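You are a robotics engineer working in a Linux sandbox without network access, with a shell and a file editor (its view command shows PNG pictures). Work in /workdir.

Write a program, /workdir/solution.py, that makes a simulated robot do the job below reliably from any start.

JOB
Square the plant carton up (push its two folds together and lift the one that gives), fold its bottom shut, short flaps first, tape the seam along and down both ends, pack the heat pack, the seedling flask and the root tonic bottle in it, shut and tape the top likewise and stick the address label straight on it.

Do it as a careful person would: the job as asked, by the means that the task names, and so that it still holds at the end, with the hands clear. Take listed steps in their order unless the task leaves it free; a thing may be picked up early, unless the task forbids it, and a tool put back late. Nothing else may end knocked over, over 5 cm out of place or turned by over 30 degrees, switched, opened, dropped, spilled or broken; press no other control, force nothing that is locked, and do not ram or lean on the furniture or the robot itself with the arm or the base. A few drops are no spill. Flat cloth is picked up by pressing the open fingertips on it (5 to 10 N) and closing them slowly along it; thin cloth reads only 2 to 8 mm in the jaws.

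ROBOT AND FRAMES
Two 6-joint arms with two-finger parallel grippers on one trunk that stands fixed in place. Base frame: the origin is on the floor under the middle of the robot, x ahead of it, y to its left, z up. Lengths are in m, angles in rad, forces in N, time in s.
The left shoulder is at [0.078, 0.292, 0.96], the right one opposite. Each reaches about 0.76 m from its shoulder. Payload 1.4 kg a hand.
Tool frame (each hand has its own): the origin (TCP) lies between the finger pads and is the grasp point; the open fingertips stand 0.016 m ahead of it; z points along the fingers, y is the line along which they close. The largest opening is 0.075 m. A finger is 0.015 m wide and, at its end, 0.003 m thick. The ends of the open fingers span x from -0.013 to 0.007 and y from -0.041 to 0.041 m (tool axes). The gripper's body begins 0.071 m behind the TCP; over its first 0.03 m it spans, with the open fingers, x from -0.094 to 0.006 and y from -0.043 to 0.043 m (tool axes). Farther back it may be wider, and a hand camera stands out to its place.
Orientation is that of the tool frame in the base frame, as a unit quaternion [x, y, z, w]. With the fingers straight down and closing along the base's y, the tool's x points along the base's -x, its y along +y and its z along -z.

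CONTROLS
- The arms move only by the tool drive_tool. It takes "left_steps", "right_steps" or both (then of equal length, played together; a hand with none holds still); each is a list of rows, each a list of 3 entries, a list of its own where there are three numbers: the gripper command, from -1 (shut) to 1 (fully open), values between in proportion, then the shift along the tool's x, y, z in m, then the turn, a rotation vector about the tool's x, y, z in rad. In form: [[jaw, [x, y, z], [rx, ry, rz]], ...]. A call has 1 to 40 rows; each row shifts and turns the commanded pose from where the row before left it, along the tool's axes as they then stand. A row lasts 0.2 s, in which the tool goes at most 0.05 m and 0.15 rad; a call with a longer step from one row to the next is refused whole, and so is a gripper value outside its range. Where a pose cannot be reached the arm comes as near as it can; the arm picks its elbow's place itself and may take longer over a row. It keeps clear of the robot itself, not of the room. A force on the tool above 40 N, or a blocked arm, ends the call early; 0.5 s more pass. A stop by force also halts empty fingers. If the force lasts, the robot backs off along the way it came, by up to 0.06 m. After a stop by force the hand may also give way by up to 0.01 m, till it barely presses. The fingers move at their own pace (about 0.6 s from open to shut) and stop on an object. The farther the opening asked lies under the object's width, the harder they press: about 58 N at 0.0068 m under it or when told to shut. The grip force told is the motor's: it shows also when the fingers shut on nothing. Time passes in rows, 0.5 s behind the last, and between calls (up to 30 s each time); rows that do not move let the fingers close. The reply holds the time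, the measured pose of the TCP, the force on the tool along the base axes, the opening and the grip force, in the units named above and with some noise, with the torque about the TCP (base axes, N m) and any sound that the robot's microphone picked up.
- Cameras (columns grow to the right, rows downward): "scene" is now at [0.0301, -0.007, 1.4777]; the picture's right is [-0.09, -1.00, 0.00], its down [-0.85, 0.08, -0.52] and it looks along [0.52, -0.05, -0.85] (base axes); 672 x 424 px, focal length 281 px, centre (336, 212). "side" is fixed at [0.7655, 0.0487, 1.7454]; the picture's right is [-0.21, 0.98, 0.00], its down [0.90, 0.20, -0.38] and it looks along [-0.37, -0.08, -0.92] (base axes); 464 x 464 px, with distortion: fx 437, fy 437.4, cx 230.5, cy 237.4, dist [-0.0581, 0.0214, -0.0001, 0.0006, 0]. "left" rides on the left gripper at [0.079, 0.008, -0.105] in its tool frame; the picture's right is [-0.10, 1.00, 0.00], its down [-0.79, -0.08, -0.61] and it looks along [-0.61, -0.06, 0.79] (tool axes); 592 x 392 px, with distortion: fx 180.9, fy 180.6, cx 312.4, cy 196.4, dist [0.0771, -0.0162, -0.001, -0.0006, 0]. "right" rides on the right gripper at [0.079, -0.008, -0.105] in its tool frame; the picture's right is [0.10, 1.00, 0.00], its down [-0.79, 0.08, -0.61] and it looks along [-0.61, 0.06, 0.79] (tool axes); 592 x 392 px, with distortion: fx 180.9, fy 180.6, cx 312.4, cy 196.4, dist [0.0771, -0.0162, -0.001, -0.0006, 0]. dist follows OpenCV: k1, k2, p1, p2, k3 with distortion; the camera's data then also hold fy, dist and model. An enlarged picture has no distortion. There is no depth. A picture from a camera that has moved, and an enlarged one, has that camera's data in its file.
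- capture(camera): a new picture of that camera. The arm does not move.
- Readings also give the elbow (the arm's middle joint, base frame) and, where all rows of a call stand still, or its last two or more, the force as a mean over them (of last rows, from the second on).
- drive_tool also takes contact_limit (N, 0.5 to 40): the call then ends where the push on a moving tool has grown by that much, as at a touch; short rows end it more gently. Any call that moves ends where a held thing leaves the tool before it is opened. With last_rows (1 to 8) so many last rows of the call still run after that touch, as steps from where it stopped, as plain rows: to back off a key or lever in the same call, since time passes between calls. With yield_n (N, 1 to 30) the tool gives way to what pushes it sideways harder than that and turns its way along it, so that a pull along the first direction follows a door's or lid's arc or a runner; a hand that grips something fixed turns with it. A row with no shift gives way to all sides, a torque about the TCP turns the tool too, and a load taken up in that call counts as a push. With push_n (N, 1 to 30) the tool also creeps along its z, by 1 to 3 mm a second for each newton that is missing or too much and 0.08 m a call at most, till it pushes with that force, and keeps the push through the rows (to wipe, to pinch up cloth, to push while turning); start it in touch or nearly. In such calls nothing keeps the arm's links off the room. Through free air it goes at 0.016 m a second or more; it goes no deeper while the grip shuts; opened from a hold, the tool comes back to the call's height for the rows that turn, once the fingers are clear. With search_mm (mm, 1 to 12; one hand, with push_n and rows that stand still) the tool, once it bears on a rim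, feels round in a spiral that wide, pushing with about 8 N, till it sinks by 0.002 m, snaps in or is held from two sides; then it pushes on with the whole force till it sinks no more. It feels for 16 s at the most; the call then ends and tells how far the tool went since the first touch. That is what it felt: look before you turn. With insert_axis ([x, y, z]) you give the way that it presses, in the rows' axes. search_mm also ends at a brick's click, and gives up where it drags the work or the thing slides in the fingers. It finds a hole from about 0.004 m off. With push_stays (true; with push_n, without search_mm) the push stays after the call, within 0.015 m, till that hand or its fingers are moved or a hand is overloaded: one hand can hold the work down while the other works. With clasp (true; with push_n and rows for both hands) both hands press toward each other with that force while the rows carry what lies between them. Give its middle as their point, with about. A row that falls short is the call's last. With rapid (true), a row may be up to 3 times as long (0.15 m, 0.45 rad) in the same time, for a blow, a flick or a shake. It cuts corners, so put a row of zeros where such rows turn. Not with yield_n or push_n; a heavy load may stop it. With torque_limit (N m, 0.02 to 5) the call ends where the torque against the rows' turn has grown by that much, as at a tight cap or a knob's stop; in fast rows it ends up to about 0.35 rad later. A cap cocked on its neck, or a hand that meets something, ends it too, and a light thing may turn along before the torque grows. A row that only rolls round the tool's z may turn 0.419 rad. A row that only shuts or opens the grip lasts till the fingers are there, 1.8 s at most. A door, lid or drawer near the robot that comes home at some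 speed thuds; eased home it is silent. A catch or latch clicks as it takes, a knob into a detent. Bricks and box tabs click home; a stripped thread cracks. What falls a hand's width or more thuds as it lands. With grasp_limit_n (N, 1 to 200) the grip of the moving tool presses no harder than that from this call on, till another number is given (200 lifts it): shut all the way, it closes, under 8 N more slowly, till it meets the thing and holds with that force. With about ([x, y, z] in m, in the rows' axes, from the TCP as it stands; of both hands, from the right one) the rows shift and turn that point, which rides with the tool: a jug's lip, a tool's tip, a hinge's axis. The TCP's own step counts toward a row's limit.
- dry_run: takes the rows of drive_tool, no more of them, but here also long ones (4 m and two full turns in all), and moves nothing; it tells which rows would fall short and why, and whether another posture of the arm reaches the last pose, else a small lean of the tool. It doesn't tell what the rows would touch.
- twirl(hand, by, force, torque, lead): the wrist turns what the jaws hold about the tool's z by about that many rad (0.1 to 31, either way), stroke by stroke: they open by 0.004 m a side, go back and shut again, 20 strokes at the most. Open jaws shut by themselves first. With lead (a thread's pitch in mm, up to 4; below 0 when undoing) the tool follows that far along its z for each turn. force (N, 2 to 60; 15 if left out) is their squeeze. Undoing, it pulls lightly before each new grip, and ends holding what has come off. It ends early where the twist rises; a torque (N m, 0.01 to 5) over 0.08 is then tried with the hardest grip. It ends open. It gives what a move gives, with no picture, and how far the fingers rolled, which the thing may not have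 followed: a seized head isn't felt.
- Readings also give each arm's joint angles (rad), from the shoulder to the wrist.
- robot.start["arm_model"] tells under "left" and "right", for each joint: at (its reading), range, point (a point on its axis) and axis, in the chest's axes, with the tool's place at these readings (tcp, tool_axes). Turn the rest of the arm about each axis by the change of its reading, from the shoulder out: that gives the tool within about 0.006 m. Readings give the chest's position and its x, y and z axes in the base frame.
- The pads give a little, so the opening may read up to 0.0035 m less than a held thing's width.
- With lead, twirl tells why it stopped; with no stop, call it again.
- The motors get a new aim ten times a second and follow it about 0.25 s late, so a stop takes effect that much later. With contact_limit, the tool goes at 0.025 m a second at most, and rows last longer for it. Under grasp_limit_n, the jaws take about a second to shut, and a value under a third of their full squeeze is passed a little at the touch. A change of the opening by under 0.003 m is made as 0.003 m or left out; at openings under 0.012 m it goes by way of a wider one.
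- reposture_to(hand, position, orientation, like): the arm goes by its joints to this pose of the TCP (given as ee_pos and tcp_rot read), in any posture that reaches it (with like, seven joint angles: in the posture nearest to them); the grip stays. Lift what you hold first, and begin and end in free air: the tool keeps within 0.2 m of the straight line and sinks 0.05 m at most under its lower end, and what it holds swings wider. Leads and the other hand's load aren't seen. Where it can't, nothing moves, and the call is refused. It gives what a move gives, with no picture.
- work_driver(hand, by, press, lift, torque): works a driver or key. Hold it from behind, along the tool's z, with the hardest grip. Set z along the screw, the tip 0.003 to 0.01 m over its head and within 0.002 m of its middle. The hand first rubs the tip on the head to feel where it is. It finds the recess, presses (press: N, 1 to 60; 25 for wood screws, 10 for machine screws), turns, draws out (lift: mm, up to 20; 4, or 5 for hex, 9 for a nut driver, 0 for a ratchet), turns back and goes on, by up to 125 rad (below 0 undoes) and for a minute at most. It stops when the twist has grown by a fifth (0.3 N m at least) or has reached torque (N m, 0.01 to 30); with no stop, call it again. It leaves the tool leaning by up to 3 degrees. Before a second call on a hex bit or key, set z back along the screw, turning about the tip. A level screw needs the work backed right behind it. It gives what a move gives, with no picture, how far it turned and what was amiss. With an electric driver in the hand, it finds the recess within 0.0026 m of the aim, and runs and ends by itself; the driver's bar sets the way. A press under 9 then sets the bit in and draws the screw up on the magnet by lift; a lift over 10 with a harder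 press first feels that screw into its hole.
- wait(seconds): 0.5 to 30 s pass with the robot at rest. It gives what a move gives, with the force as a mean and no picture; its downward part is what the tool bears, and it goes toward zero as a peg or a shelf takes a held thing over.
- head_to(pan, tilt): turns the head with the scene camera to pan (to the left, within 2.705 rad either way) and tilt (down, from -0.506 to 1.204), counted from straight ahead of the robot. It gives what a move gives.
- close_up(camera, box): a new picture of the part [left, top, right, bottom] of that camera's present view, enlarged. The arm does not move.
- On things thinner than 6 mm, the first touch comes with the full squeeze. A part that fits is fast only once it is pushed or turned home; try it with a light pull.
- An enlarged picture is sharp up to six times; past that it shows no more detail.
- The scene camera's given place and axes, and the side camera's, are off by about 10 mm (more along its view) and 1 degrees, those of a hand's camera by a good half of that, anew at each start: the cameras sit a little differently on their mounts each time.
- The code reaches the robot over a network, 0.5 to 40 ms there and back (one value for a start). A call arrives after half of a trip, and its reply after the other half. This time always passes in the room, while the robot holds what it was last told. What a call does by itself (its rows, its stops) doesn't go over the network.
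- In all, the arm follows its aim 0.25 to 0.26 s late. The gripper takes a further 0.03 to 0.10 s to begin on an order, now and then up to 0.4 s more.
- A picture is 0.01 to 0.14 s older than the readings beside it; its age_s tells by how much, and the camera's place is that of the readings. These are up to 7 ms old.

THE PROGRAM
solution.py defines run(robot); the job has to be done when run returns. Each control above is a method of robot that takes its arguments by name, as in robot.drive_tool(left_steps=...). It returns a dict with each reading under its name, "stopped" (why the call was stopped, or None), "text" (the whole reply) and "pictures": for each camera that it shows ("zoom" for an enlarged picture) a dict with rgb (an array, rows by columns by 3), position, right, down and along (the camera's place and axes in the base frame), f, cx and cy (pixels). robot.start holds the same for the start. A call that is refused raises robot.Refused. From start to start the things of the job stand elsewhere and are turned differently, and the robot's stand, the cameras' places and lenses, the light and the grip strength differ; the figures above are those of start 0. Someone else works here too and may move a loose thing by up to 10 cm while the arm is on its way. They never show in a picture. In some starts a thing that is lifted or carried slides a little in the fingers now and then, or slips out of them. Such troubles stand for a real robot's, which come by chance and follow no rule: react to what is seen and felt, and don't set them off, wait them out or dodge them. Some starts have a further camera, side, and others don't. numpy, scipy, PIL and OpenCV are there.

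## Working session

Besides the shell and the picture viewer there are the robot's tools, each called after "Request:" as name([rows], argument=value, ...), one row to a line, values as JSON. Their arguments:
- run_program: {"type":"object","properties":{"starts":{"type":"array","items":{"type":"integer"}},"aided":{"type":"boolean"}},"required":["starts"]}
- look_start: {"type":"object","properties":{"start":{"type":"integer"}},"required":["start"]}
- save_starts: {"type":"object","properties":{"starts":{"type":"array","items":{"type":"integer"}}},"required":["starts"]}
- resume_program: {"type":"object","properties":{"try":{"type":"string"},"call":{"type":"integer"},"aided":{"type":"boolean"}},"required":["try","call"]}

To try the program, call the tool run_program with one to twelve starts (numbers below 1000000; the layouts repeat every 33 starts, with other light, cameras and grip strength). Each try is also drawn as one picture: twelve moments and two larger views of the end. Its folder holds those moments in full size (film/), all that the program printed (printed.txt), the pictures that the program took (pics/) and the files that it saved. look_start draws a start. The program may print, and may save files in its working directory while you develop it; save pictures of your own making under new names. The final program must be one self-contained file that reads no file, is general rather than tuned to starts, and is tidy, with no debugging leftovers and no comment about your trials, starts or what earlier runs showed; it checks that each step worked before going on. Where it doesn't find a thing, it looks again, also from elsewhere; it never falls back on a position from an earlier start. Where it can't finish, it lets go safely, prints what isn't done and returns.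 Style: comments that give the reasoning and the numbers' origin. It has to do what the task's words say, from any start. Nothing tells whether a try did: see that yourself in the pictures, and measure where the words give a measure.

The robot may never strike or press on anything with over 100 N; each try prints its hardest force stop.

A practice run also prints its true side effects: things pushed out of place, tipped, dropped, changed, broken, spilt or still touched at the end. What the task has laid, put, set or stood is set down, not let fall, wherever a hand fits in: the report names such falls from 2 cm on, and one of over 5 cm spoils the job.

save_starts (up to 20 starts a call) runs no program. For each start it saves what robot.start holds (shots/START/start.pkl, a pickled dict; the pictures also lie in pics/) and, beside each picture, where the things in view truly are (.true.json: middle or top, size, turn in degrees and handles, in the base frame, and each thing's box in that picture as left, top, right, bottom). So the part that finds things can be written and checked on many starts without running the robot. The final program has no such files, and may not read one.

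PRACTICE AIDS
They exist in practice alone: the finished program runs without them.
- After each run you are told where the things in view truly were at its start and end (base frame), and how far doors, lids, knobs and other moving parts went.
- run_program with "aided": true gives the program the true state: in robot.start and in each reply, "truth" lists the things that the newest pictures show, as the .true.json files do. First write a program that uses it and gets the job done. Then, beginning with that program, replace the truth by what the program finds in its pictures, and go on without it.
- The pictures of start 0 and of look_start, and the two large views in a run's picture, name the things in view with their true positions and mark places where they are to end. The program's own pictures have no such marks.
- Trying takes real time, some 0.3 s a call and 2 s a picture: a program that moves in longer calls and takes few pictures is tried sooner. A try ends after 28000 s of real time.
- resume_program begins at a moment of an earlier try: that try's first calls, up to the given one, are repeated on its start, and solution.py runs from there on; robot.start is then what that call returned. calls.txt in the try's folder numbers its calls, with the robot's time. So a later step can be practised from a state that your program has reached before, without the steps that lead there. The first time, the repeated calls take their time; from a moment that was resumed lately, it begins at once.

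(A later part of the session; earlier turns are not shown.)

```bash
cd /workdir; cat src/dev.py tools.py mk last mont; ls exp; cat solution.py | tail -60
```

```text
import pickle, sys, time as _time
np.set_printoptions(precision=4,suppress=True,linewidth=170)
_LOG=open('log.txt','w')
_REC=[]
_N0=0
_STATE=None
def ncall(): return _N0+len(_REC)
def log(*a):
    print(*a,file=_LOG); _LOG.flush()
_call=Rig.call
def _c(self,name,**args):
    r=_call(self,name,**args)
    _REC.append(dict(n=ncall()+1,name=name,args=args,aim={a.hand:a.aim for a in self.arms},told={a.hand:a.told for a in self.arms},r={k:v for k,v in r.items() if k!='pictures'},last={k:v for k,v in self.reply.items() if k not in('pictures','arm_model','truth','text')},
        pics={c:{a:b for a,b in p.items() if a!='rgb'} for c,p in r['pictures'].items()}))
    if r['stopped'] or 'out of reach' in r['text']:
        log('  !! call',ncall(),name,r['stopped'],[l for l in r['text'].split('\n') if 'reach' in l])
    return r
Rig.call=_c
def st(tag,*arms,C=None,at=None):
    for a in arms or _W.rig.arms:
        M=a.read();p=apply(M,a.push_at if at is None else at)
        log('[%d]'%ncall(),tag,a.hand[0],'tip',(p if C is None else apply(inv(C),p)).round(4),'m-a',((M[:3,3]-a.aim[:3,3])*1000).round(0),'a%.1f'%math.degrees(apart(M,a.aim)[1]),'F',a.force(),'op %.4f'%a.opening())
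def truth(rig,keys=None):
    for r in _REC[::-1]:
        if 'truth' in r['r']: return {t['name']:t for t in r['r']['truth']}
    return {t['name']:t for t in rig.robot.start['truth']}
def tr(rig,tag=''):
    t=truth(rig)
    c=t.get('plant carton',{})
    log('   T',tag,c.get('centre'),c.get('yaw'),c.get('tilt'),{''.join(x[0] for x in k.split()[2:]).replace('bbf','Kb').replace('btf','Kt').replace('fbf','Fb').replace('ftf','Ft').replace('lbf','Lb').replace('ltf','Lt').replace('rbf','Rb').replace('rtf','Rt'):v['now'] for k,v in sorted(t.items()) if 'now' in v and 'plant carton' in k})
def dump():
    pickle.dump(_REC,open('rec.pkl','wb'))
def zoom_at(rig,cam,p,half,name=None):
    if cam not in _W.eyes.wide: _W.eyes.wide[cam]=View(rig.picture(cam))
    v=_W.eyes.wide[cam] if cam=='side' else _W.eyes.lens(cam)
    u=v.project(np.array(p));r=v.f[0]*half/apply(inv(v.T),p)[2];rx=r*v.size[0]/v.size[1]
    pic=rig.picture(cam,[max(0,u[0]-rx),max(0,u[1]-r),min(v.size[0],u[0]+rx),min(v.size[1],u[1]+r)])
    if name: cv2.imwrite(name+'.png',pic['rgb'][:,:,::-1])
    return pic
def snap(rig,name,p=(0.42,0.03,0.82),half=0.22,cams=('scene','side')):
    ims=[]
    for cam in cams:
        try:
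            if cam in HANDS: im=rig.picture(cam)['rgb']
            else: im=zoom_at(rig,cam,p,half)['rgb']
        except Exception as e:
            log('snap',cam,e); continue
        ims.append(cv2.resize(im,(im.shape[1]*424//im.shape[0],424),interpolation=cv2.INTER_AREA))
    im=np.hstack(ims)[:,:,::-1].copy()
    cv2.putText(im,name+' [%d]'%ncall(),(5,18),0,0.6,(0,255,255),2)
    cv2.imwrite('s_%03d_%s.png'%(ncall(),name),im)
def note(*a): log('[%d]'%ncall(),*a)
class W: pass
import io
class _P(pickle.Pickler):
    def persistent_id(self,o):
        if o is _W.rig.robot: return 'robot'
        if isinstance(o,type) and globals().get(o.__name__) is o and o.__name__ in _OWN: return 'c:'+o.__name__
        if isinstance(o,np.ndarray) and o.ndim==3 and o.dtype==np.uint8: return 'img'
def _load(b,robot):
    class U(pickle.Unpickler):
        def persistent_load(self,k): return robot if k=='robot' else None if k=='img' else globals()[k[2:]]
    return U(io.BytesIO(b)).load()
def ckpt(w,name):
    reply=w.rig.reply;w.rig.reply={k:v for k,v in reply.items() if k not in('pictures','arm_model','truth','text')}
    f=io.BytesIO();_P(f,4).dump(w.__dict__);w.rig.reply=reply
    pickle.dump((ncall(),f.getvalue()),open('ck_%s.pkl'%name,'wb'))
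    log('CKPT',name,ncall())
_OWN=('Carton','Gun','Thing','Room','Rig','Arm','Eyes','View','Job')
def run(robot):
    global _N0
    w=Job.__new__(Job) if 'Job' in globals() else W()
    if _STATE:
        _N0,b=pickle.loads(_STATE);w.__dict__.update(_load(b,robot))
        if 'left_ee_pos' in robot.start: w.rig.reply=robot.start
    elif 'Job' in globals(): w.__init__(robot)
    else:
        w.rig=Rig(robot); w.eyes=Eyes(w.rig)
    global _W; _W=w
    try: main(w)
    except Exception:
        import traceback; log(traceback.format_exc()); print('EXC',traceback.format_exc()[-200:])
    finally: dump()
def true_things(rig):
    t=truth(rig);out={}
    for k in ('heat pack','seedling flask','root tonic bottle','label feeder','address label','green tape gun'):
        if k in t: out[k]=Thing(flat_pose(*t[k]['centre'][:2],rad(t[k]['yaw']),t[k]['centre'][2]),np.array(t[k]['size'])/2,k[0] in 'sr')
    return out
def gaps(a,T,things={},op=None):
    b=body_balls(a.hand,T,a.opening() if op is None else op)
    return 'm%.2f own%.0f '%(a.margin(T),own_gap(b)*1000)+' '.join('%s %.0f'%(k.split()[-1],t.gap(b)*1000) for k,t in things.items() if t.gap(b)<0.03)+' z%.0f'%(((b[:,2]-b[:,3]).min()-TABLE)*1000)
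def cheat(w,off=(0.006,0.003)):
    if not hasattr(w,'things'): Room.__init__(w,w.rig)
    w.eyes.look()
    names={'heat pack':'heat pack','seedling flask':'flask','root tonic bottle':'bottle','label feeder':'feeder','address label':'label','green tape gun':'gun'}
    for k,t in true_things(w.rig).items():
        t.T[:2,3]+=off;w.things[names[k]]=t
    if 'label' in w.things:
        l=w.things['label'];w.things['feeder']=Thing(pose(l.T[:3,3]*(1,1,0)+(0,0,0.7775),l.T[:3,:3])@pose((0,0.026,0)),(0.06,0.059,0.0375))
    log({k:t.T[:3,3].round(3).tolist() for k,t in w.things.items()})
import json,glob,pickle,os,sys
for f in sorted(glob.glob('/workdir/src/[a-d]_*.py'))+sorted(glob.glob('/workdir/src/[e-y]_*.py')): exec(compile(open(f).read(),f,'exec'))
np.set_printoptions(precision=4,suppress=True,linewidth=170)
def lastrun(k=1): return sorted(glob.glob('/workdir/runs/*'),key=lambda s:int(s.split('/')[-1].split('_')[0]))[-k]
def rundir(n): return glob.glob('/workdir/runs/%03d_*'%n)[0]
def loadpic(f):
    d=json.load(open(f[:-4]+'.json')); d['rgb']=cv2.imread(f)[:,:,::-1].copy(); return d
def save(im,f='/tmp/a.png'): cv2.imwrite(f,im[:,:,::-1] if im.ndim==3 else im)
def ortho(v,x0,x1,y0,y1,z,res=0.0005,grid=0.05):
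    xs=np.arange(x1,x0,-res);ys=np.arange(y1,y0,-res)
    P=np.stack(np.broadcast_arrays(xs[:,None],ys[None,:],z),-1)
    im=v.sample(v.rgb,P)
    if grid:
        for x in np.arange(math.ceil(x0/grid)*grid,x1,grid):
            r=int(round((x1-x)/res));cv2.line(im,(0,r),(im.shape[1],r),(0,255,255),1) if 0 else im.__setitem__((slice(r,r+1),slice(None,None,6)),(0,255,255));cv2.putText(im,'%.2f'%x,(0,r-2),0,0.4,(255,255,0),1)
        for y in np.arange(math.ceil(y0/grid)*grid,y1,grid):
            c=int(round((y1-y)/res));im[::6,c:c+1]=(0,255,255);cv2.putText(im,'%.2f'%y,(c+2,12),0,0.4,(255,255,0),1)
    return im
def note(*a): print(*a)
def rundir(n,start=None): return glob.glob('/workdir/runs/%03d_start%s'%(n,'*' if start is None else start))[0]
def recpics(R):
    """records of a run with their pictures attached"""
    rec=pickle.load(open(R+'/rec.pkl','rb'));fs=sorted((f for f in glob.glob(R+'/pics/*.png') if not os.path.basename(f).startswith('000')),key=lambda f:int(os.path.basename(f).split('_')[0]))
    rs=[r for r in rec if r['pics']];fs=fs[len(fs)-len(rs):]
    for r,f in zip(rs,fs): r['file']=f
    return rs
def mpose(r,h): return pose(r['last'][h+'_ee_pos'],Rotation.from_quat(r['last'][h+'_tcp_rot']).as_matrix())
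def truth0(start):
    th={}
    for f in glob.glob(f'/workdir/shots/{start}/pics/*.true.json'):
        for t in json.load(open(f))['things']: th[t['name']]=t
    return th
def true_flat(start):
    t=truth0(start)['plant carton inside'];yaw=rad(t['yaw']+90)
    return vec(*apply(flat_pose(*t['top'][:2],yaw),(0.0495,-0.075,0))[:2],yaw)

class _W: pass
def loadck(n,name,start=None):
    import io
    N0,b=pickle.load(open(rundir(n,start)+'/ck_%s.pkl'%name,'rb'));w=Job.__new__(Job) if 'Job' in globals() else _W()
    class U(pickle.Unpickler):
        def persistent_load(self,k): return None if k in('robot','img') else globals()[k[2:]]
    w.__dict__.update(U(io.BytesIO(b)).load());return w
def recview(w,r):
    """calibrated View of a recorded picture"""
    w.rig.reply=r['last'];return w.eyes.placed(r['args']['camera'],loadpic(r['file']))
def planeview(v,M,a0,a1,b0,b1,z,res=0.00025,grid=0.01,lab=2):
    a=np.arange(a0,a1,res);b=np.arange(b0,b1,res)
    P=np.stack(np.broadcast_arrays(a[None,:],b[:,None],z),-1)
    im=v.sample(v.rgb,apply(M,P));k=int(round(grid/res))
    for i in range(0,len(a),k):
        im[::4,i]=(0,255,255)
        if i%(k*lab)==0: cv2.putText(im,'%d'%round(a[i]*1000),(i,10),0,0.35,(255,255,0))
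    for i in range(0,len(b),k):
        im[i,::4]=(0,255,255)
        if i%(k*lab)==0: cv2.putText(im,'%d'%round(b[i]*1000),(0,i),0,0.35,(255,255,0))
    return im
def things0(start):
    t=truth0(start);out={}
    for k in ('heat pack','seedling flask','root tonic bottle','label feeder','address label','green tape gun'):
        if k in t: out[k]=Thing(flat_pose(*t[k]['centre'][:2],rad(t[k]['yaw']),t[k]['centre'][2]),np.array(t[k]['size'])/2,k[0] in 'sr')
    return out
def job0(start):
    w=Job.__new__(Job);names={'heat pack':'heat pack','seedling flask':'flask','root tonic bottle':'bottle','label feeder':'feeder','address label':'label','green tape gun':'gun'}
    w.things={names[k]:t for k,t in things0(start).items()}
    l=w.things['label'];w.things['feeder']=Thing(pose(l.T[:3,3]*(1,1,0)+(0,0,0.7775),l.T[:3,:3])@pose((0,0.026,0)),(0.06,0.059,0.0375))
    return w
def offline(n,name,start=None):
    w=loadck(n,name,start);return w,w.rig.left,w.rig.right

import traceback
WARN={}
def _warn(kind,v):
    fn=[f for f in traceback.extract_stack() if '/src/' in f.filename and '/b_rig' not in f.filename and '/g_job' not in f.filename]
    k=(fn[-1].name+':%d'%fn[-1].lineno if fn else '?',kind);WARN[k]=min(WARN.get(k,9),v)
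def _setreply(rig):
    for a in rig.arms:
        T=fk(a.hand,a.solve(a.aim)[0]);rig.reply[a.hand+'_ee_pos']=T[:3,3];rig.reply[a.hand+'_tcp_rot']=Rotation.from_matrix(T[:3,:3]).as_quat()
        rig.reply[a.hand+'_opening']=max((a.jaw+1)/2*MAX_OPENING,getattr(a,'holds',0));rig.reply[a.hand+'_contact_force']=[0,0,0]
def _mockplay(self,paths,pushes=None,**o):
    w=self.job;n=max(len(p) for p in paths.values())
    for i in range(n):
        for a,p in paths.items(): a.aim=p[min(i,len(p)-1)]
        _setreply(self);B={a:w.balls(a) for a in self.arms}
        g=balls_gap(*B.values())
        if g<-0.004: _warn('arms',g)
        for a in paths:
            if a.margin(a.aim)<0.03: _warn(a.hand+' margin',a.margin(a.aim))
            if own_gap(B[a])<0.02: _warn(a.hand+' own',own_gap(B[a]))
            for k,t in w.things.items():
                if k!='carton' and t.gap(B[a])<0.003: _warn(a.hand+' '+k,t.gap(B[a]))
    self.rows+=n+3
    return None
def mock(start=None,w=None):
    Rig.play=_mockplay
    if w is None:
        w=job0(start);things=w.things;rig=Rig.__new__(Rig);rig.reply={}
        for h in HANDS: rig.reply.update({h+'_ee_pos':PARK[h][:3,3],h+'_tcp_rot':Rotation.from_matrix(PARK[h][:3,:3]).as_quat(),h+'_opening':0.075})
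        rig.left,rig.right=rig.arms=[Arm(rig,h) for h in HANDS];w.rig=rig;w.eyes=None;Room.__init__(w,rig);w.things=things
        w.set_carton(lying(flat_pose(*true_flat(start)),FLAT_ANGLE))
    w.rig.job=w;w.rig.rows=0
    def see(guess=None,shear=False):
        if guess is not None: w.set_carton(guess)
        return 0.0
    w.see_carton=see
    def sf(eyes):
        C=w.carton.as_flat();return vec(C[0,3],C[1,3],math.atan2(C[1,0],C[0,0])),None
    globals()['see_flat']=sf;globals()['note']=lambda *a:None
    WARN.clear();return w
def warns(): return '; '.join('%s %s %.3f'%(*k,v) for k,v in WARN.items())
#!/usr/bin/env python3
# usage: mk exp/file.py [RUN ckpt]  -> dev solution.py (optionally with the state of a checkpoint)
import sys,glob,pickle,os
os.chdir('/workdir')
s=''.join(open(f).read() for f in sorted(glob.glob('src/[a-y]_*.py')))+open('src/dev.py').read()
if len(sys.argv)>2:
    d=glob.glob('runs/%03d_*'%int(sys.argv[2]))[0];b=open(d+'/ck_%s.pkl'%sys.argv[3],'rb').read()
    s+='_STATE=%r\n'%b; print('resume try',d,'call',pickle.loads(b)[0])
s+=open(sys.argv[1]).read()
compile(s,'solution.py','exec');open('solution.py','w').write(s)
#!/bin/bash
ls -d /workdir/runs/* | sort -t/ -k4 -n | tail -${1:-1}
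#!/usr/bin/env python3
import sys,cv2,os,numpy as np
cv2.imwrite("/tmp/a.png",np.zeros((8,8,3),np.uint8))
n,W=int(sys.argv[1]),int(sys.argv[2]);ims=[]
for f in sys.argv[3:]:
    im=cv2.imread(f);im=cv2.resize(im,(W,im.shape[0]*W//im.shape[1]),interpolation=cv2.INTER_AREA)
    if not os.path.basename(f).startswith('s_'): cv2.putText(im,os.path.basename(f)[:-4],(3,14),0,0.5,(0,255,255),1)
    ims.append(im)
rows=[]
for i in range(0,len(ims),n):
    r=ims[i:i+n];H=max(a.shape[0] for a in r);row=np.zeros((H,W*min(n,len(ims)),3),np.uint8)
    for k,a in enumerate(r): row[:a.shape[0],k*W:(k+1)*W]=a
    rows.append(row)
cv2.imwrite('/tmp/a.png',np.vstack(rows))
e1.py
e10.py
e11.py
e12.py
e13.py
e14.py
e15.py
e16.py
e17.py
e18.py
e19.py
e2.py
e20.py
e21.py
e22.py
e23.py
e3.py
e4.py
e5.py
e6.py
e7.py
e8.py
e9.py
gunkin.py
m1.py
class _P(pickle.Pickler):
    def persistent_id(self,o):
        if o is _W.rig.robot: return 'robot'
        if isinstance(o,type) and globals().get(o.__name__) is o and o.__name__ in _OWN: return 'c:'+o.__name__
        if isinstance(o,np.ndarray) and o.ndim==3 and o.dtype==np.uint8: return 'img'
def _load(b,robot):
    class U(pickle.Unpickler):
        def persistent_load(self,k): return robot if k=='robot' else None if k=='img' else globals()[k[2:]]
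    return U(io.BytesIO(b)).load()
def ckpt(w,name):
    reply=w.rig.reply;w.rig.reply={k:v for k,v in reply.items() if k not in('pictures','arm_model','truth','text')}
    f=io.BytesIO();_P(f,4).dump(w.__dict__);w.rig.reply=reply
    pickle.dump((ncall(),f.getvalue()),open('ck_%s.pkl'%name,'wb'))
    log('CKPT',name,ncall())
_OWN=('Carton','Gun','Thing','Room','Rig','Arm','Eyes','View','Job')
def run(robot):
    global _N0
    w=Job.__new__(Job) if 'Job' in globals() else W()
    if _STATE:
        _N0,b=pickle.loads(_STATE);w.__dict__.update(_load(b,robot))
        if 'left_ee_pos' in robot.start: w.rig.reply=robot.start
    elif 'Job' in globals(): w.__init__(robot)
    else:
        w.rig=Rig(robot); w.eyes=Eyes(w.rig)
    global _W; _W=w
    try: main(w)
    except Exception:
        import traceback; log(traceback.format_exc()); print('EXC',traceback.format_exc()[-200:])
    finally: dump()
def true_things(rig):
    t=truth(rig);out={}
    for k in ('heat pack','seedling flask','root tonic bottle','label feeder','address label','green tape gun'):
        if k in t: out[k]=Thing(flat_pose(*t[k]['centre'][:2],rad(t[k]['yaw']),t[k]['centre'][2]),np.array(t[k]['size'])/2,k[0] in 'sr')
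    return out
def gaps(a,T,things={},op=None):
    b=body_balls(a.hand,T,a.opening() if op is None else op)
    return 'm%.2f own%.0f '%(a.margin(T),own_gap(b)*1000)+' '.join('%s %.0f'%(k.split()[-1],t.gap(b)*1000) for k,t in things.items() if t.gap(b)<0.03)+' z%.0f'%(((b[:,2]-b[:,3]).min()-TABLE)*1000)
< truncated lines 300-309 >
...\x00\x00\x00\x00\x00\x00hVh;h>K\x00\x85\x94h@\x87\x94R\x94(K\x01K\x03\x85\x94hH\x89C\x18\x00\x00\x00\x00\x00\x00\x00\x00\x00\x00\x00\x00\x00\x00\x00\x00\x00\x00\x00\x00\x00\x00\x00\x00\x94t\x94bh]h;h>K\x00\x85\x94h@\x87\x94R\x94(K\x01K\x04K\x04\x86\x94hd\x89C\x80\xaf\xdf\xe3\x16\xae\xd2\xe4\xbf\xf2\x10\xb0c/\xbd\xe7?\xdd\xed1#h\xbb\xc4?\xba\x1c~\xefW\x96\xcf?\x03@\x897\x80\x01\xe7?IK\x17\x13Ju\xe5?\xcen\xd1\x1e8k\xc7\xbf\n\xb4\x1f\xa2\xeaP\xe1\xbf\xf3*\xa4\xd1}F\xcf\xbf\xd2\x7f\x8dI\x95ae\xbf\xfeC:\xd6\xab\x07\xef\xbfk\xb8$\xab\xe5/\xf0?\x00\x00\x00\x00\x00\x00\x00\x00\x00\x00\x00\x00\x00\x00\x00\x00\x00\x00\x00\x00\x00\x00\x00\x00\x00\x00\x00\x00\x00\x00\xf0?\x94t\x94bhhh;h>K\x00\x85\x94h@\x87\x94R\x94(K\x01K\x04K\x04\x86\x94hd\x89C\x80\xf6\xb0BXWP\xe3\xbf?\xa8]\x98\x03\x11\xe9?O\xe7\xc9\xd5?\t\xc3?\x95\x85Q^\xb2>\xd0?q:_\xf5\xa6V\xe8?\x1e\xe2\x92\x96:\xe4\xe3?\xce\xdfc\xb2\x10\xfd\xc7\xbf\xea\x88u\xd5\x83j\xe1\xbf\xde0H\xd6\xb8\x9f\xce\xbf7\xb2\x90\xf6\xcb\xb0}\xbc\xc8@\xa3\xdb\x16\x12\xef\xbf\xb7\xb3I\x87\xb6\x1b\xf0?\x00\x00\x00\x00\x00\x00\x00\x00\x00\x00\x00\x00\x00\x00\x00\x00\x00\x00\x00\x00\x00\x00\x00\x00\x00\x00\x00\x00\x00\x00\xf0?\x94t\x94bhoh;h>K\x00\x85\x94h@\x87\x94R\x94(K\x01K\x06\x85\x94hH\x89C0\xfc\xa9\xf1\xd2Mbp\xbf\xbaI\x0c\x02+\x87\x86\xbf;\xdfO\x8d\x97n\x82\xbf{\x14\xaeG\xe1z\x84?{\x14\xaeG\xe1z\x84?\xfc\xa9\xf1\xd2Mb\x80\xbf\x94t\x94bhvh;h>K\x00\x85\x94h@\x87\x94R\x94(K\x01K\x06\x85\x94hH\x89C0\x00\x00\x00\x00\x00\x00\x00\x00\x00\x00\x00\x00\x00\x00\x00\x00\x00\x00\x00\x00\x00\x00\x00\x00\x00\x00\x00\x00\x00\x00\x00\x00\x00\x00\x00\x00\x00\x00\x00\x00\x00\x00\x00\x00\x00\x00\x00\x00\x94t\x94bh}h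;h>K\x00\x85\x94h@\x87\x94R\x94(K\x01K\x03\x85\x94hd\x89C\x18\x00\x00\x00\x00\x00\x00\x00\x00\x00\x00\x00\x00\x00\x00\x00\x00\x00\x00\x00\x00\x00\x00\x00\x00\x94t\x94bh\x84h\x87ub\x8c\x04arms\x94]\x94(h3h\x8deub\x8c\x04eyes\x94\x8c\x06c:Eyes\x94Q)\x81\x94}\x94(h5h\x03\x8c\x03fix\x94}\x94(\x8c\x05scene\x94h;h>K\x00\x85\x94h@\x87\x94R\x94(K\x01K\x04K\x04\x86\x94hH\x89C\x80Z0\x94\x98\xe8\xff\xef?\xed\xb5\xdf\xa8\x87!k?\xd9K5\x1a\x96\x99k?\xb0\xc5\xcc\xef/\x0cd?\xf6.\xac\x95L\x0bk\xbfw\xb6\xdb/\xea\xff\xef?l\xd1\xbb\xd1\xd9\xc7i\xbf<M\xa9\xb9T\xe3y?U\xed\x11\xed^\xafk\xbf/\x8dE\xa1s\xb0i?\x94\xc6^\xb6\xe9\xff\xef?\x00\xb4XZaV\x8b\xbf\x00\x00\x00\x00\x00\x00\x00\x00\x00\x00\x00\x00\x00\x00\x00\x00\x00\x00\x00\x00\x00\x00\x00\x00\x00\x00\x00\x00\x00\x00\xf0?\x94t\x94bh7h;h>K\x00\x85\x94h@\x87\x94R\x94(K\x01K\x04K\x04\x86\x94hH\x89C\x80:\x00^\x91\xec\xff\xef?\x80\xa8I\xaf\x9fSm\xbfWt\x9b\x92\xf0\x95c\xbf\xe0\x98\x14\x85\xe8,i?\xeb@O\xec"0m?z\x97j\xa5\xbe\xff\xef?\x1ba\xd3\xbe\x18\xdb|\xbf\xeb\xd5\xd0k\xde\xcc{\xbfCC\x01\x80\xac\xcac?1\xa3\xd2\x8c\x18\xd2|?.o\xd6\xf6\xc5\xff\xef?\xe0\xbe!*\xf1dl\xbf\x00\x00\x00\x00\x00\x00\x00\x00\x00\x00\x00\x00\x00\x00\x00\x00\x00\x00\x00\x00\x00\x00\x00\x00\x00\x00\x00\x00\x00\x00\xf0?\x94t\x94bh\x8fh;h>K\x00\x85\x94h@\x87\x94R\x94(K\x01K\x04K\x04\x86\x94hH\x89C\x80\x8e\xacA\xf1\xb0\xff\xef?Tl\x13\t\xb0\x83G\xbf\xaeK\x8e5\xcc\xb8\x81?\x00sS\xd4\x04\xfdk?\xe1\xe0\x18r1\xf5G?\x83n\xb9\xe2\xfc\xff\xef?\x15V\x9f\x81\xb3\x91Y\xbff\xa2+\xe4\x94\xf9o?\xfass,4\xb8\x81\xbf\x13\xa7,\x90\xfd\xabY?B\xfe\xaf\xed\xae\xff\xef?@\xfa\xad\x8f.\xd4{\xbf\x00\x00\x00\x00\x00\x00\x00\x00\x00\x00\x00\x00\x00\x00\x00\x00\x00\x00\x00\x00\x00\x00\x00\x00\x00\x00\x00\x00\x00\x00\xf0?\x94t\x94bu\x8c\x04wide\x94}\x94(h\xc8\x8c\x06c:View\x94Q)\x81\x94}\x94(\x8c\x03rgb\x94\x8c\x03img\x94Q\x8c\x01T\x94h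;h>K\x00\x85\x94h@\x87\x94R\x94(K\x01K\x04K\x04\x86\x94hd\x89C\x80qLB\x05 \xfb\xc2\xbf\xb8\xa5\x8f\xd6a\xb8\xeb\xbfP\xb8\r\\\x87\x88\xde?\xb3{\xf2\xb0Pk\x9a?\x00\x9f0\x1en\xa5\xef\xbf\x05\xc2N\xf9\x96\xa0\xc0?\t\xd6l\xe7;O\xb2\xbf\xae\xd8_vO\x1e\x86\xbf\xf9\xbe`o D\xf2\xbe\tLdE\xe0\xdf\xde\xbf\xfb\xedH\xf7\xb9\x07\xec\xbf\x9a\x99\x99\x99\x99\x99\xf7?\x00\x00\x00\x00\x00\x00\x00\x00\x00\x00\x00\x00\x00\x00\x00\x00\x00\x00\x00\x00\x00\x00\x00\x00\x00\x00\x00\x00\x00\x00\xf0?\x94t\x94b\x8c\x01f\x94h;h>K\x00\x85\x94h@\x87\x94R\x94(K\x01K\x02\x85\x94hd\x89C\x10\x00\x00\x00\x00\x000s@\x00\x00\x00\x00\x000s@\x94t\x94b\x8c\x01c\x94h;h>K\x00\x85\x94h@\x87\x94R\x94(K\x01K\x02\x85\x94hd\x89C\x10\x00\x00\x00\x00\x00\xf8t@\x00\x00\x00\x00\x00pj@\x94t\x94b\x8c\x04dist\x94N\x8c\x04size\x94h;h>K\x00\x85\x94h@\x87\x94R\x94(K\x01K\x02\x85\x94hd\x89C\x10\x00\x00\x00\x00\x00\x00\x85@\x00\x00\x00\x00\x00\x80z@\x94t\x94bubh7\x8c\x06c:View\x94Q)\x81\x94}\x94(h\xe0Nh\xe2h;h>K\x00\x85\x94h@\x87\x94R\x94(K\x01K\x04K\x04\x86\x94hH\x89C\x80\x0e0~2\xb9\xd6\xea?#W\xc8}?\xe9\xde\xbf\xec\x06\xb3\x14\xb9\x19\xd0?\xaa\xf1\xd2Mb\x10\xd4?\xdb\xa9\x1f )\x85\x9b\xbf\xd7\x8c;\xc7\xe8\xe0\xdf\xbf\x92\x1e\xaa\x19\x05\xbc\xeb\xbfv\xe0\x9c\x11\xa5\xbd\xc9?\x07\xc4\xc6\x88\xbbg\xe1?R-\xa7:{\x0b\xe7?\xa9\xc9\x02+Q\x91\xdb\xbf"\xfd\xf6u\xe0\x9c\xf0?\x00\x00\x00\x00\x00\x00\x00\x00\x00\x00\x00\x00\x00\x00\x00\x00\x00\x00\x00\x00\x00\x00\x00\x00\x00\x00\x00\x00\x00\x00\xf0?\x94t\x94bh\xe9h;h>K\x00\x85\x94h@\x87\x94R\x94(K\x01K\x02\x85\x94hH\x89C\x10\xcd\xcc\xcc\xcc\xcc\x9cf@33333\x93f@\x94t\x94bh\xf0h;h>K\x00\x85\x94h@\x87\x94R\x94(K\x01K\x02\x85\x94hH\x89C\x10fffff~s@\xcd\xcc\xcc\xcc\xcc|h@\x94t\x94bh\xf7h;h>K\x00\x85\x94h@\x87\x94R\x94(K\x01K\x05\x85\x94hH\x89C(\x94\x87\x85Z\xd3\xbc\xb3?\x82\xe2\xc7\x98\xbb\x96\x90\xbf\xfc\xa9\xf1\xd2MbP\xbfa2U0*\xa9C\xbf\x00\x00\x00\x00\x00\x00\x00\x00\x94t\x94bh\xf8h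;h>K\x00\x85\x94h@\x87\x94R\x94(K\x01K\x02\x85\x94hH\x89C\x10\x00\x00\x00\x00\x00\x80\x82@\x00\x00\x00\x00\x00\x80x@\x94t\x94bubh\x8f\x8c\x06c:View\x94Q)\x81\x94}\x94(h\xe0Nh\xe2h;h>K\x00\x85\x94h@\x87\x94R\x94(K\x01K\x04K\x04\x86\x94hH\x89C\x80\x0f|f\x9b\x90\xf9\xe8?\x98\xaa\xf6\xe7\xfe\xe7\xa1?\x97oe\xbc\x9e\xf9\xe3?\xe0\xbe\x0e\x9c3\xa2\xcc?\x95\x97\xdf\x18\xfdM\xd7?\xce(\xe5f\x00\xc9\xea\xbf:o\x1a@\xee"\xda\xbf\xa5,C\x1c\xeb\xe2\xa6\xbffQ\xf7\xceHC\xe0?\xa2\xd7C\xaa\x10y\xe1?\x99\x86\x83{\xf8O\xe5\xbfc\x7f\xd9=yX\xf1?\x00\x00\x00\x00\x00\x00\x00\x00\x00\x00\x00\x00\x00\x00\x00\x00\x00\x00\x00\x00\x00\x00\x00\x00\x00\x00\x00\x00\x00\x00\xf0?\x94t\x94bh\xe9h;h>K\x00\x85\x94h@\x87\x94R\x94(K\x01K\x02\x85\x94hH\x89C\x10\xcd\xcc\xcc\xcc\xcc\x9cf@33333\x93f@\x94t\x94bh\xf0h;h>K\x00\x85\x94h@\x87\x94R\x94(K\x01K\x02\x85\x94hH\x89C\x10fffff~s@\xcd\xcc\xcc\xcc\xcc|h@\x94t\x94bh\xf7h;h>K\x00\x85\x94h@\x87\x94R\x94(K\x01K\x05\x85\x94hH\x89C(\x94\x87\x85Z\xd3\xbc\xb3?\x82\xe2\xc7\x98\xbb\x96\x90\xbf\xfc\xa9\xf1\xd2MbP\xbfa2U0*\xa9C\xbf\x00\x00\x00\x00\x00\x00\x00\x00\x94t\x94bh\xf8h;h>K\x00\x85\x94h@\x87\x94R\x94(K\x01K\x02\x85\x94hH\x89C\x10\x00\x00\x00\x00\x00\x80\x82@\x00\x00\x00\x00\x00\x80x@\x94t\x94bubu\x8c\x05mount\x94}\x94(h7h;h>K\x00\x85\x94h@\x87\x94R\x94(K\x01K\x04K\x04\x86\x94hH\x89C\x80~\x97Db\r7\xb9\xbf\xe9\xb7\xb0\xffF1\xe9\xbf\x18\xd4\xc3\xc5qz\xe3\xbf\xf4\x8bJY<f\xb4?\tQZF*\xd8\xef?\x83Md\x05J\xe3\xb3\xbf\xafw\r\xfe\x85\x00\xaf\xbf\x80\xad"\xe1?\xb0z?\x8di\x8fS\xef\x059?\xc3(-\xf0\r\x93\xe3\xbf\xe6\x914\xd2\x99P\xe9?\xa0\x85\x01U\x19y\xbb\xbf\x00\x00\x00\x00\x00\x00\x00\x00\x00\x00\x00\x00\x00\x00\x00\x00\x00\x00\x00\x00\x00\x00\x00\x00\x00\x00\x00\x00\x00\x00\xf0?\x94t\x94bh\x8fh;h>K\x00\x85\x94h@\x87\x94R\x94(K\x01K\x04K\x04\x86\x94hH\x89C\x80\xbc\x99\x93\xaf\x97\xfc\xb8?\xaf\x11\xbc\xd6\xf6\'\xe9\xbf\\\x8c\x0e\xff\xa3\x87\xe3\xbf\x1c\xcc\x13\x8fKR\xb4?\x89\x96\xe7t\xe0\xd8\xef?\xf6L\x1a\x84\x1d\xf8\xb3?\xf0\x00\xb2\xbf\x11\x0c\xae?\x00\xc0\xefM\xf3\xdb\x7f\xbfg\x0c\x93C\x1b\x1fX?\xfdsw\xe4\xaf\x9e\xe3\xbf\x92\xf4\xa50\x94G\xe9?\x80w\x9fsfh\xba\xbf\x00\x00\x00\x00\x00\x00\x00\x00\x00\x00\x00\x00\x00\x00\x00\x00\x00\x00\x00\x00\x00\x00\x00\x00\x00\x00\x00\x00\x00\x00\xf0?\x94t\x94buub\x8c\x04flat\x94h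;h>K\x00\x85\x94h@\x87\x94R\x94(K\x01K\x03\x85\x94hH\x89C\x18\xcfX\xb3L\x96\x9e\xde?\xc4\xc0\xe7\x1b\x8c\x87\x97\xbf^\xe7hF\x90\xe2\xb0?\x94t\x94b\x8c\x06things\x94}\x94(\x8c\theat pack\x94\x8c\x07c:Thing\x94Q)\x81\x94}\x94(h\xe2h;h>K\x00\x85\x94h@\x87\x94R\x94(K\x01K\x04K\x04\x86\x94hd\x89C\x80\x01\x00\x00\x00\x00\x00\xe0?\xaaLX\xe8z\xb6\xeb\xbf\x00\x00\x00\x00\x00\x00\x00\x00^\xbaI\x0c\x02+\xe3?\xaaLX\xe8z\xb6\xeb?\x01\x00\x00\x00\x00\x00\xe0?\x00\x00\x00\x00\x00\x00\x00\x00)\\\x8f\xc2\xf5(\xcc?\x00\x00\x00\x00\x00\x00\x00\x00\x00\x00\x00\x00\x00\x00\x00\x00\x00\x00\x00\x00\x00\x00\xf0?\xd5x\xe9&1\x08\xe8?\x00\x00\x00\x00\x00\x00\x00\x00\x00\x00\x00\x00\x00\x00\x00\x00\x00\x00\x00\x00\x00\x00\x00\x00\x00\x00\x00\x00\x00\x00\xf0?\x94t\x94b\x8c\x04half\x94h;h>K\x00\x85\x94h@\x87\x94R\x94(K\x01K\x03\x85\x94hd\x89C\x18\n\xd7\xa3p=\n\xa7?\x9a\x99\x99\x99\x99\x99\x99?\xbaI\x0c\x02+\x87\x86?\x94t\x94b\x8c\x08is_round\x94\x89ub\x8c\x05flask\x94\x8c\x07c:Thing\x94Q)\x81\x94}\x94(h\xe2h;h>K\x00\x85\x94h@\x87\x94R\x94(K\x01K\x04K\x04\x86\x94hd\x89C\x80\x8b>\xa2%\xf0\xc2\xef\xbf\xd8bOL\xd42\xbf\xbf\x00\x00\x00\x00\x00\x00\x00\x00y\xe9&1\x08\xac\xdc?\xd8bOL\xd42\xbf?\x8b>\xa2%\xf0\xc2\xef\xbf\x00\x00\x00\x00\x00\x00\x00\x00\xbdt\x93\x18\x04V\xce?\x00\x00\x00\x00\x00\x00\x00\x00\x00\x00\x00\x00\x00\x00\x00\x00\x00\x00\x00\x00\x00\x00\xf0?!\xb0rh\x91\xed\xe8?\x00\x00\x00\x00\x00\x00\x00\x00\x00\x00\x00\x00\x00\x00\x00\x00\x00\x00\x00\x00\x00\x00\x00\x00\x00\x00\x00\x00\x00\x00\xf0?\x94t\x94bjb\x01\x00\x00h;h>K\x00\x85\x94h@\x87\x94R\x94(K\x01K\x03\x85\x94hd\x89C\x18\x89A`\xe5\xd0"\x9b?\x89A`\xe5\xd0"\x9b?\xd3Mb\x10X9\xa4?\x94t\x94bji\x01\x00\x00\x88ub\x8c\x06bottle\x94\x8c\x07c:Thing\x94Q)\x81\x94}\x94(h\xe2h;h>K\x00\x85\x94h@\x87\x94R\x94(K\x01K\x04K\x04\x86\x94hd\x89C\x80\x15z\xa2\x0el\x8e\xe9\xbf\xb5\xbeU\x94\x11B\xe3\xbf\x00\x00\x00\x00\x00\x00\x00\x00\x8bl\xe7\xfb\xa9\xf1\xe6?\xb5\xbeU\x94\x11B\xe3?\x15z\xa2\x0el\x8e\xe9\xbf\x00\x00\x00\x00\x00\x00\x00\x00-\xb2\x9d\xef\xa7\xc6\xcb?\x00\x00\x00\x00\x00\x00\x00\x00\x00\x00\x00\x00\x00\x00\x00\x00\xff\xff\xff\xff\xff\xff\xef?\xcb\xa1E\xb6\xf3\xfd\xe8?\x00\x00\x00\x00\x00\x00\x00\x00\x00\x00\x00\x00\x00\x00\x00\x00\x00\x00\x00\x00\x00\x00\x00\x00\x00\x00\x00\x00\x00\x00\xf0?\x94t\x94bjb\x01\x00\x00h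;h>K\x00\x85\x94h@\x87\x94R\x94(K\x01K\x03\x85\x94hd\x89C\x18\xdb\xf9~j\xbct\x93?\xdb\xf9~j\xbct\x93?\xcb\xa1E\xb6\xf3\xfd\xa4?\x94t\x94bji\x01\x00\x00\x88ub\x8c\x05label\x94\x8c\x07c:Thing\x94Q)\x81\x94}\x94(h\xe2h;h>K\x00\x85\x94h@\x87\x94R\x94(K\x01K\x04K\x04\x86\x94hd\x89C\x809\xc9\xbd\xb1\x7f\xb3\xe3\xbf\xd2c\xf4Sb7\xe9?\x00\x00\x00\x00\x00\x00\x00\x00\xb6\xf3\xfd\xd4x\xe9\xe2?\xd2c\xf4Sb7\xe9\xbf9\xc9\xbd\xb1\x7f\xb3\xe3\xbf\x00\x00\x00\x00\x00\x00\x00\x00\xa4p=\n\xd7\xa3\xd0\xbf\x00\x00\x00\x00\x00\x00\x00\x00\x00\x00\x00\x00\x00\x00\x00\x00\xff\xff\xff\xff\xff\xff\xef?\x14\xaeG\xe1z\x14\xea?\x00\x00\x00\x00\x00\x00\x00\x00\x00\x00\x00\x00\x00\x00\x00\x00\x00\x00\x00\x00\x00\x00\x00\x00\x00\x00\x00\x00\x00\x00\xf0?\x94t\x94bjb\x01\x00\x00h;h>K\x00\x85\x94h@\x87\x94R\x94(K\x01K\x03\x85\x94hd\x89C\x18\xdb\xf9~j\xbct\xa3?\xc9v\xbe\x9f\x1a/\xad?\x00\x00\x00\x00\x00\x00\x00\x00\x94t\x94bji\x01\x00\x00\x89ub\x8c\x03gun\x94\x8c\x07c:Thing\x94Q)\x81\x94}\x94(h\xe2h;h>K\x00\x85\x94h@\x87\x94R\x94(K\x01K\x04K\x04\x86\x94hd\x89C\x80\x8a\xaf\xf5\x97\xc0\xfe\xef?\x1e\xdd\x89+\x0b\xdf\x91\xbf\x00\x00\x00\x00\x00\x00\x00\x00#\xdb\xf9~j\xbc\xe0?\x1e\xdd\x89+\x0b\xdf\x91?\x8a\xaf\xf5\x97\xc0\xfe\xef?\x00\x00\x00\x00\x00\x00\x00\x00\xac\x1cZd;\xdf\xd7?\x00\x00\x00\x00\x00\x00\x00\x00\x00\x00\x00\x00\x00\x00\x00\x00\x00\x00\x00\x00\x00\x00\xf0?\xcf\xf7S\xe3\xa5\x9b\xe8?\x00\x00\x00\x00\x00\x00\x00\x00\x00\x00\x00\x00\x00\x00\x00\x00\x00\x00\x00\x00\x00\x00\x00\x00\x00\x00\x00\x00\x00\x00\xf0?\x94t\x94bjb\x01\x00\x00h;h>K\x00\x85\x94h@\x87\x94R\x94(K\x01K\x03\x85\x94hd\x89C\x18\xd9\xce\xf7S\xe3\xa5\xc3?\x00\x00\x00\x00\x00\x00\xb0?\x19\x04V\x0e-\xb2\x9d?\x94t\x94bji\x01\x00\x00\x89ub\x8c\x06feeder\x94\x8c\x07c:Thing\x94Q)\x81\x94}\x94(h\xe2h;h>K\x00\x85\x94h@\x87\x94R\x94(K\x01K\x04K\x04\x86\x94hd\x89C\x809\xc9\xbd\xb1\x7f\xb3\xe3\xbf\xd2c\xf4Sb7\xe9?\x00\x00\x00\x00\x00\x00\x00\x00\x1b\xc3W\xdeO\x91\xe3?\xd2c\xf4Sb7\xe9\xbf9\xc9\xbd\xb1\x7f\xb3\xe3\xbf\x00\x00\x00\x00\x00\x00\x00\x00\xbc@\x9a\x18\x1a\xaa\xd1\xbf\x00\x00\x00\x00\x00\x00\x00\x00\x00\x00\x00\x00\x00\x00\x00\x00\xff\xff\xff\xff\xff\xff\xef?\xe1z\x14\xaeG\xe1\xe8?\x00\x00\x00\x00\x00\x00\x00\x00\x00\x00\x00\x00\x00\x00\x00\x00\x00\x00\x00\x00\x00\x00\x00\x00\x00\x00\x00\x00\x00\x00\xf0?\x94t\x94bjb\x01\x00\x00h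;h>K\x00\x85\x94h@\x87\x94R\x94(K\x01K\x03\x85\x94hd\x89C\x18\xb8\x1e\x85\xebQ\xb8\xae?h\x91\xed|?5\xae?333333\xa3?\x94t\x94bji\x01\x00\x00\x89ub\x8c\x06carton\x94\x8c\x07c:Thing\x94Q)\x81\x94}\x94(h\xe2h;h>K\x00\x85\x94h@\x87\x94R\x94(K\x01K\x04K\x04\x86\x94hd\x89C\x80\xc1\xcb\x0e*~\xa2\xa8\xbf\x00\x00\x00\x00\x00\x00\x00\x00\xb0(\xbd\x1c\x83\xf6\xef?\xa8g\x87\x0ec5\xe0?\xb0(\xbd\x1c\x83\xf6\xef?\x00\x00\x00\x00\x00\x00\x00\x00\xc1\xcb\x0e*~\xa2\xa8?\x06F/\xe8J\x9e\x91\xbf\x00\x00\x00\x00\x00\x00\x00\x00\x00\x00\x00\x00\x00\x00\xf0?\x00\x00\x00\x00\x00\x00\x00\x00\xa01k\xba1\xe0\xe7?\x00\x00\x00\x00\x00\x00\x00\x00\x00\x00\x00\x00\x00\x00\x00\x00\x00\x00\x00\x00\x00\x00\x00\x00\x00\x00\x00\x00\x00\x00\xf0?\x94t\x94bjb\x01\x00\x00h;h>K\x00\x85\x94h@\x87\x94R\x94(K\x01K\x03\x85\x94hd\x89C\x18jo\x0c\xe0\x95\xb0\xc7?\x00\xf9\xf4\xc4\x9f\x0ey?\xfbS\xe3\xa5\x9b\xc4\xc0?\x94t\x94bji\x01\x00\x00\x89ubu\x8c\x04held\x94}\x94(h1h;h>K\x00\x85\x94h@\x87\x94R\x94(K\x01K\x00K\x04\x86\x94hd\x89C\x00\x94t\x94bh\x8bh;h>K\x00\x85\x94h@\x87\x94R\x94(K\x01K\x00K\x04\x86\x94hd\x89j\xd0\x01\x00\x00t\x94buj\xba\x01\x00\x00\x8c\x08c:Carton\x94Q)\x81\x94}\x94(\x8c\x05angle\x94G?\xa1\xdfF\xa2R\x9d9\x8c\x05flaps\x94}\x94(K\x01h;h>K\x00\x85\x94h@\x87\x94R\x94(K\x01K\x04\x85\x94hd\x89C \x00\x00\x00\x00\x00\x00\x00\x00\x00\x00\x00\x00\x00\x00\x00\x00\x00\x00\x00\x00\x00\x00\x00\x00\x00\x00\x00\x00\x00\x00\x00\x00\x94t\x94bJ\xff\xff\xff\xffh;h>K\x00\x85\x94h@\x87\x94R\x94(K\x01K\x04\x85\x94hd\x89C \x00\x00\x00\x00\x00\x00\x00\x00\x00\x00\x00\x00\x00\x00\x00\x00\x00\x00\x00\x00\x00\x00\x00\x00\x00\x00\x00\x00\x00\x00\x00\x00\x94t\x94buh\xe2h;h>K\x00\x85\x94h@\x87\x94R\x94(K\x01K\x04K\x04\x86\x94hd\x89C\x80\xc1\xcb\x0e*~\xa2\xa8\xbf\x00\x00\x00\x00\x00\x00\x00\x00\xb0(\xbd\x1c\x83\xf6\xef?\xa8g\x87\x0ec5\xe0?\xb0(\xbd\x1c\x83\xf6\xef?\x00\x00\x00\x00\x00\x00\x00\x00\xc1\xcb\x0e*~\xa2\xa8?\x06F/\xe8J\x9e\x91\xbf\x00\x00\x00\x00\x00\x00\x00\x00\x00\x00\x00\x00\x00\x00\xf0?\x00\x00\x00\x00\x00\x00\x00\x00\xa01k\xba1\xe0\xe7?\x00\x00\x00\x00\x00\x00\x00\x00\x00\x00\x00\x00\x00\x00\x00\x00\x00\x00\x00\x00\x00\x00\x00\x00\x00\x00\x00\x00\x00\x00\xf0?\x94t\x94bubu.\x94\x86\x94.'
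def main(w):
    rig,eyes=w.rig,w.eyes
    L,R=rig.arms
    C=w.carton.as_flat();Y=C[:3,1]
    RL=rot(EY,rad(40))@frame(EX,UP);lift=(LEANS[-1],0.6)
    log(w.pin_lower_layer(RL));tr(rig)
    w.see_carton();C=w.carton.as_flat();Y=C[:3,1]
    ckpt(w,'pinned')
    w.lift_fold(C,lift);st('touch',C=C)
    for a,b,s in ((0,20,0),(20,44,0),(44,80,0),(80,90,0.08),(90,120,0),(120,50,0)):
        C=w.bend_walls(C,lift,rad(a),rad(b),s); st('arc%d'%b,C=C); snap(rig,'arc%d'%b,cams=('scene','left')); tr(rig)
    w.C=C;w.lift=lift
    ckpt(w,'a50')
```

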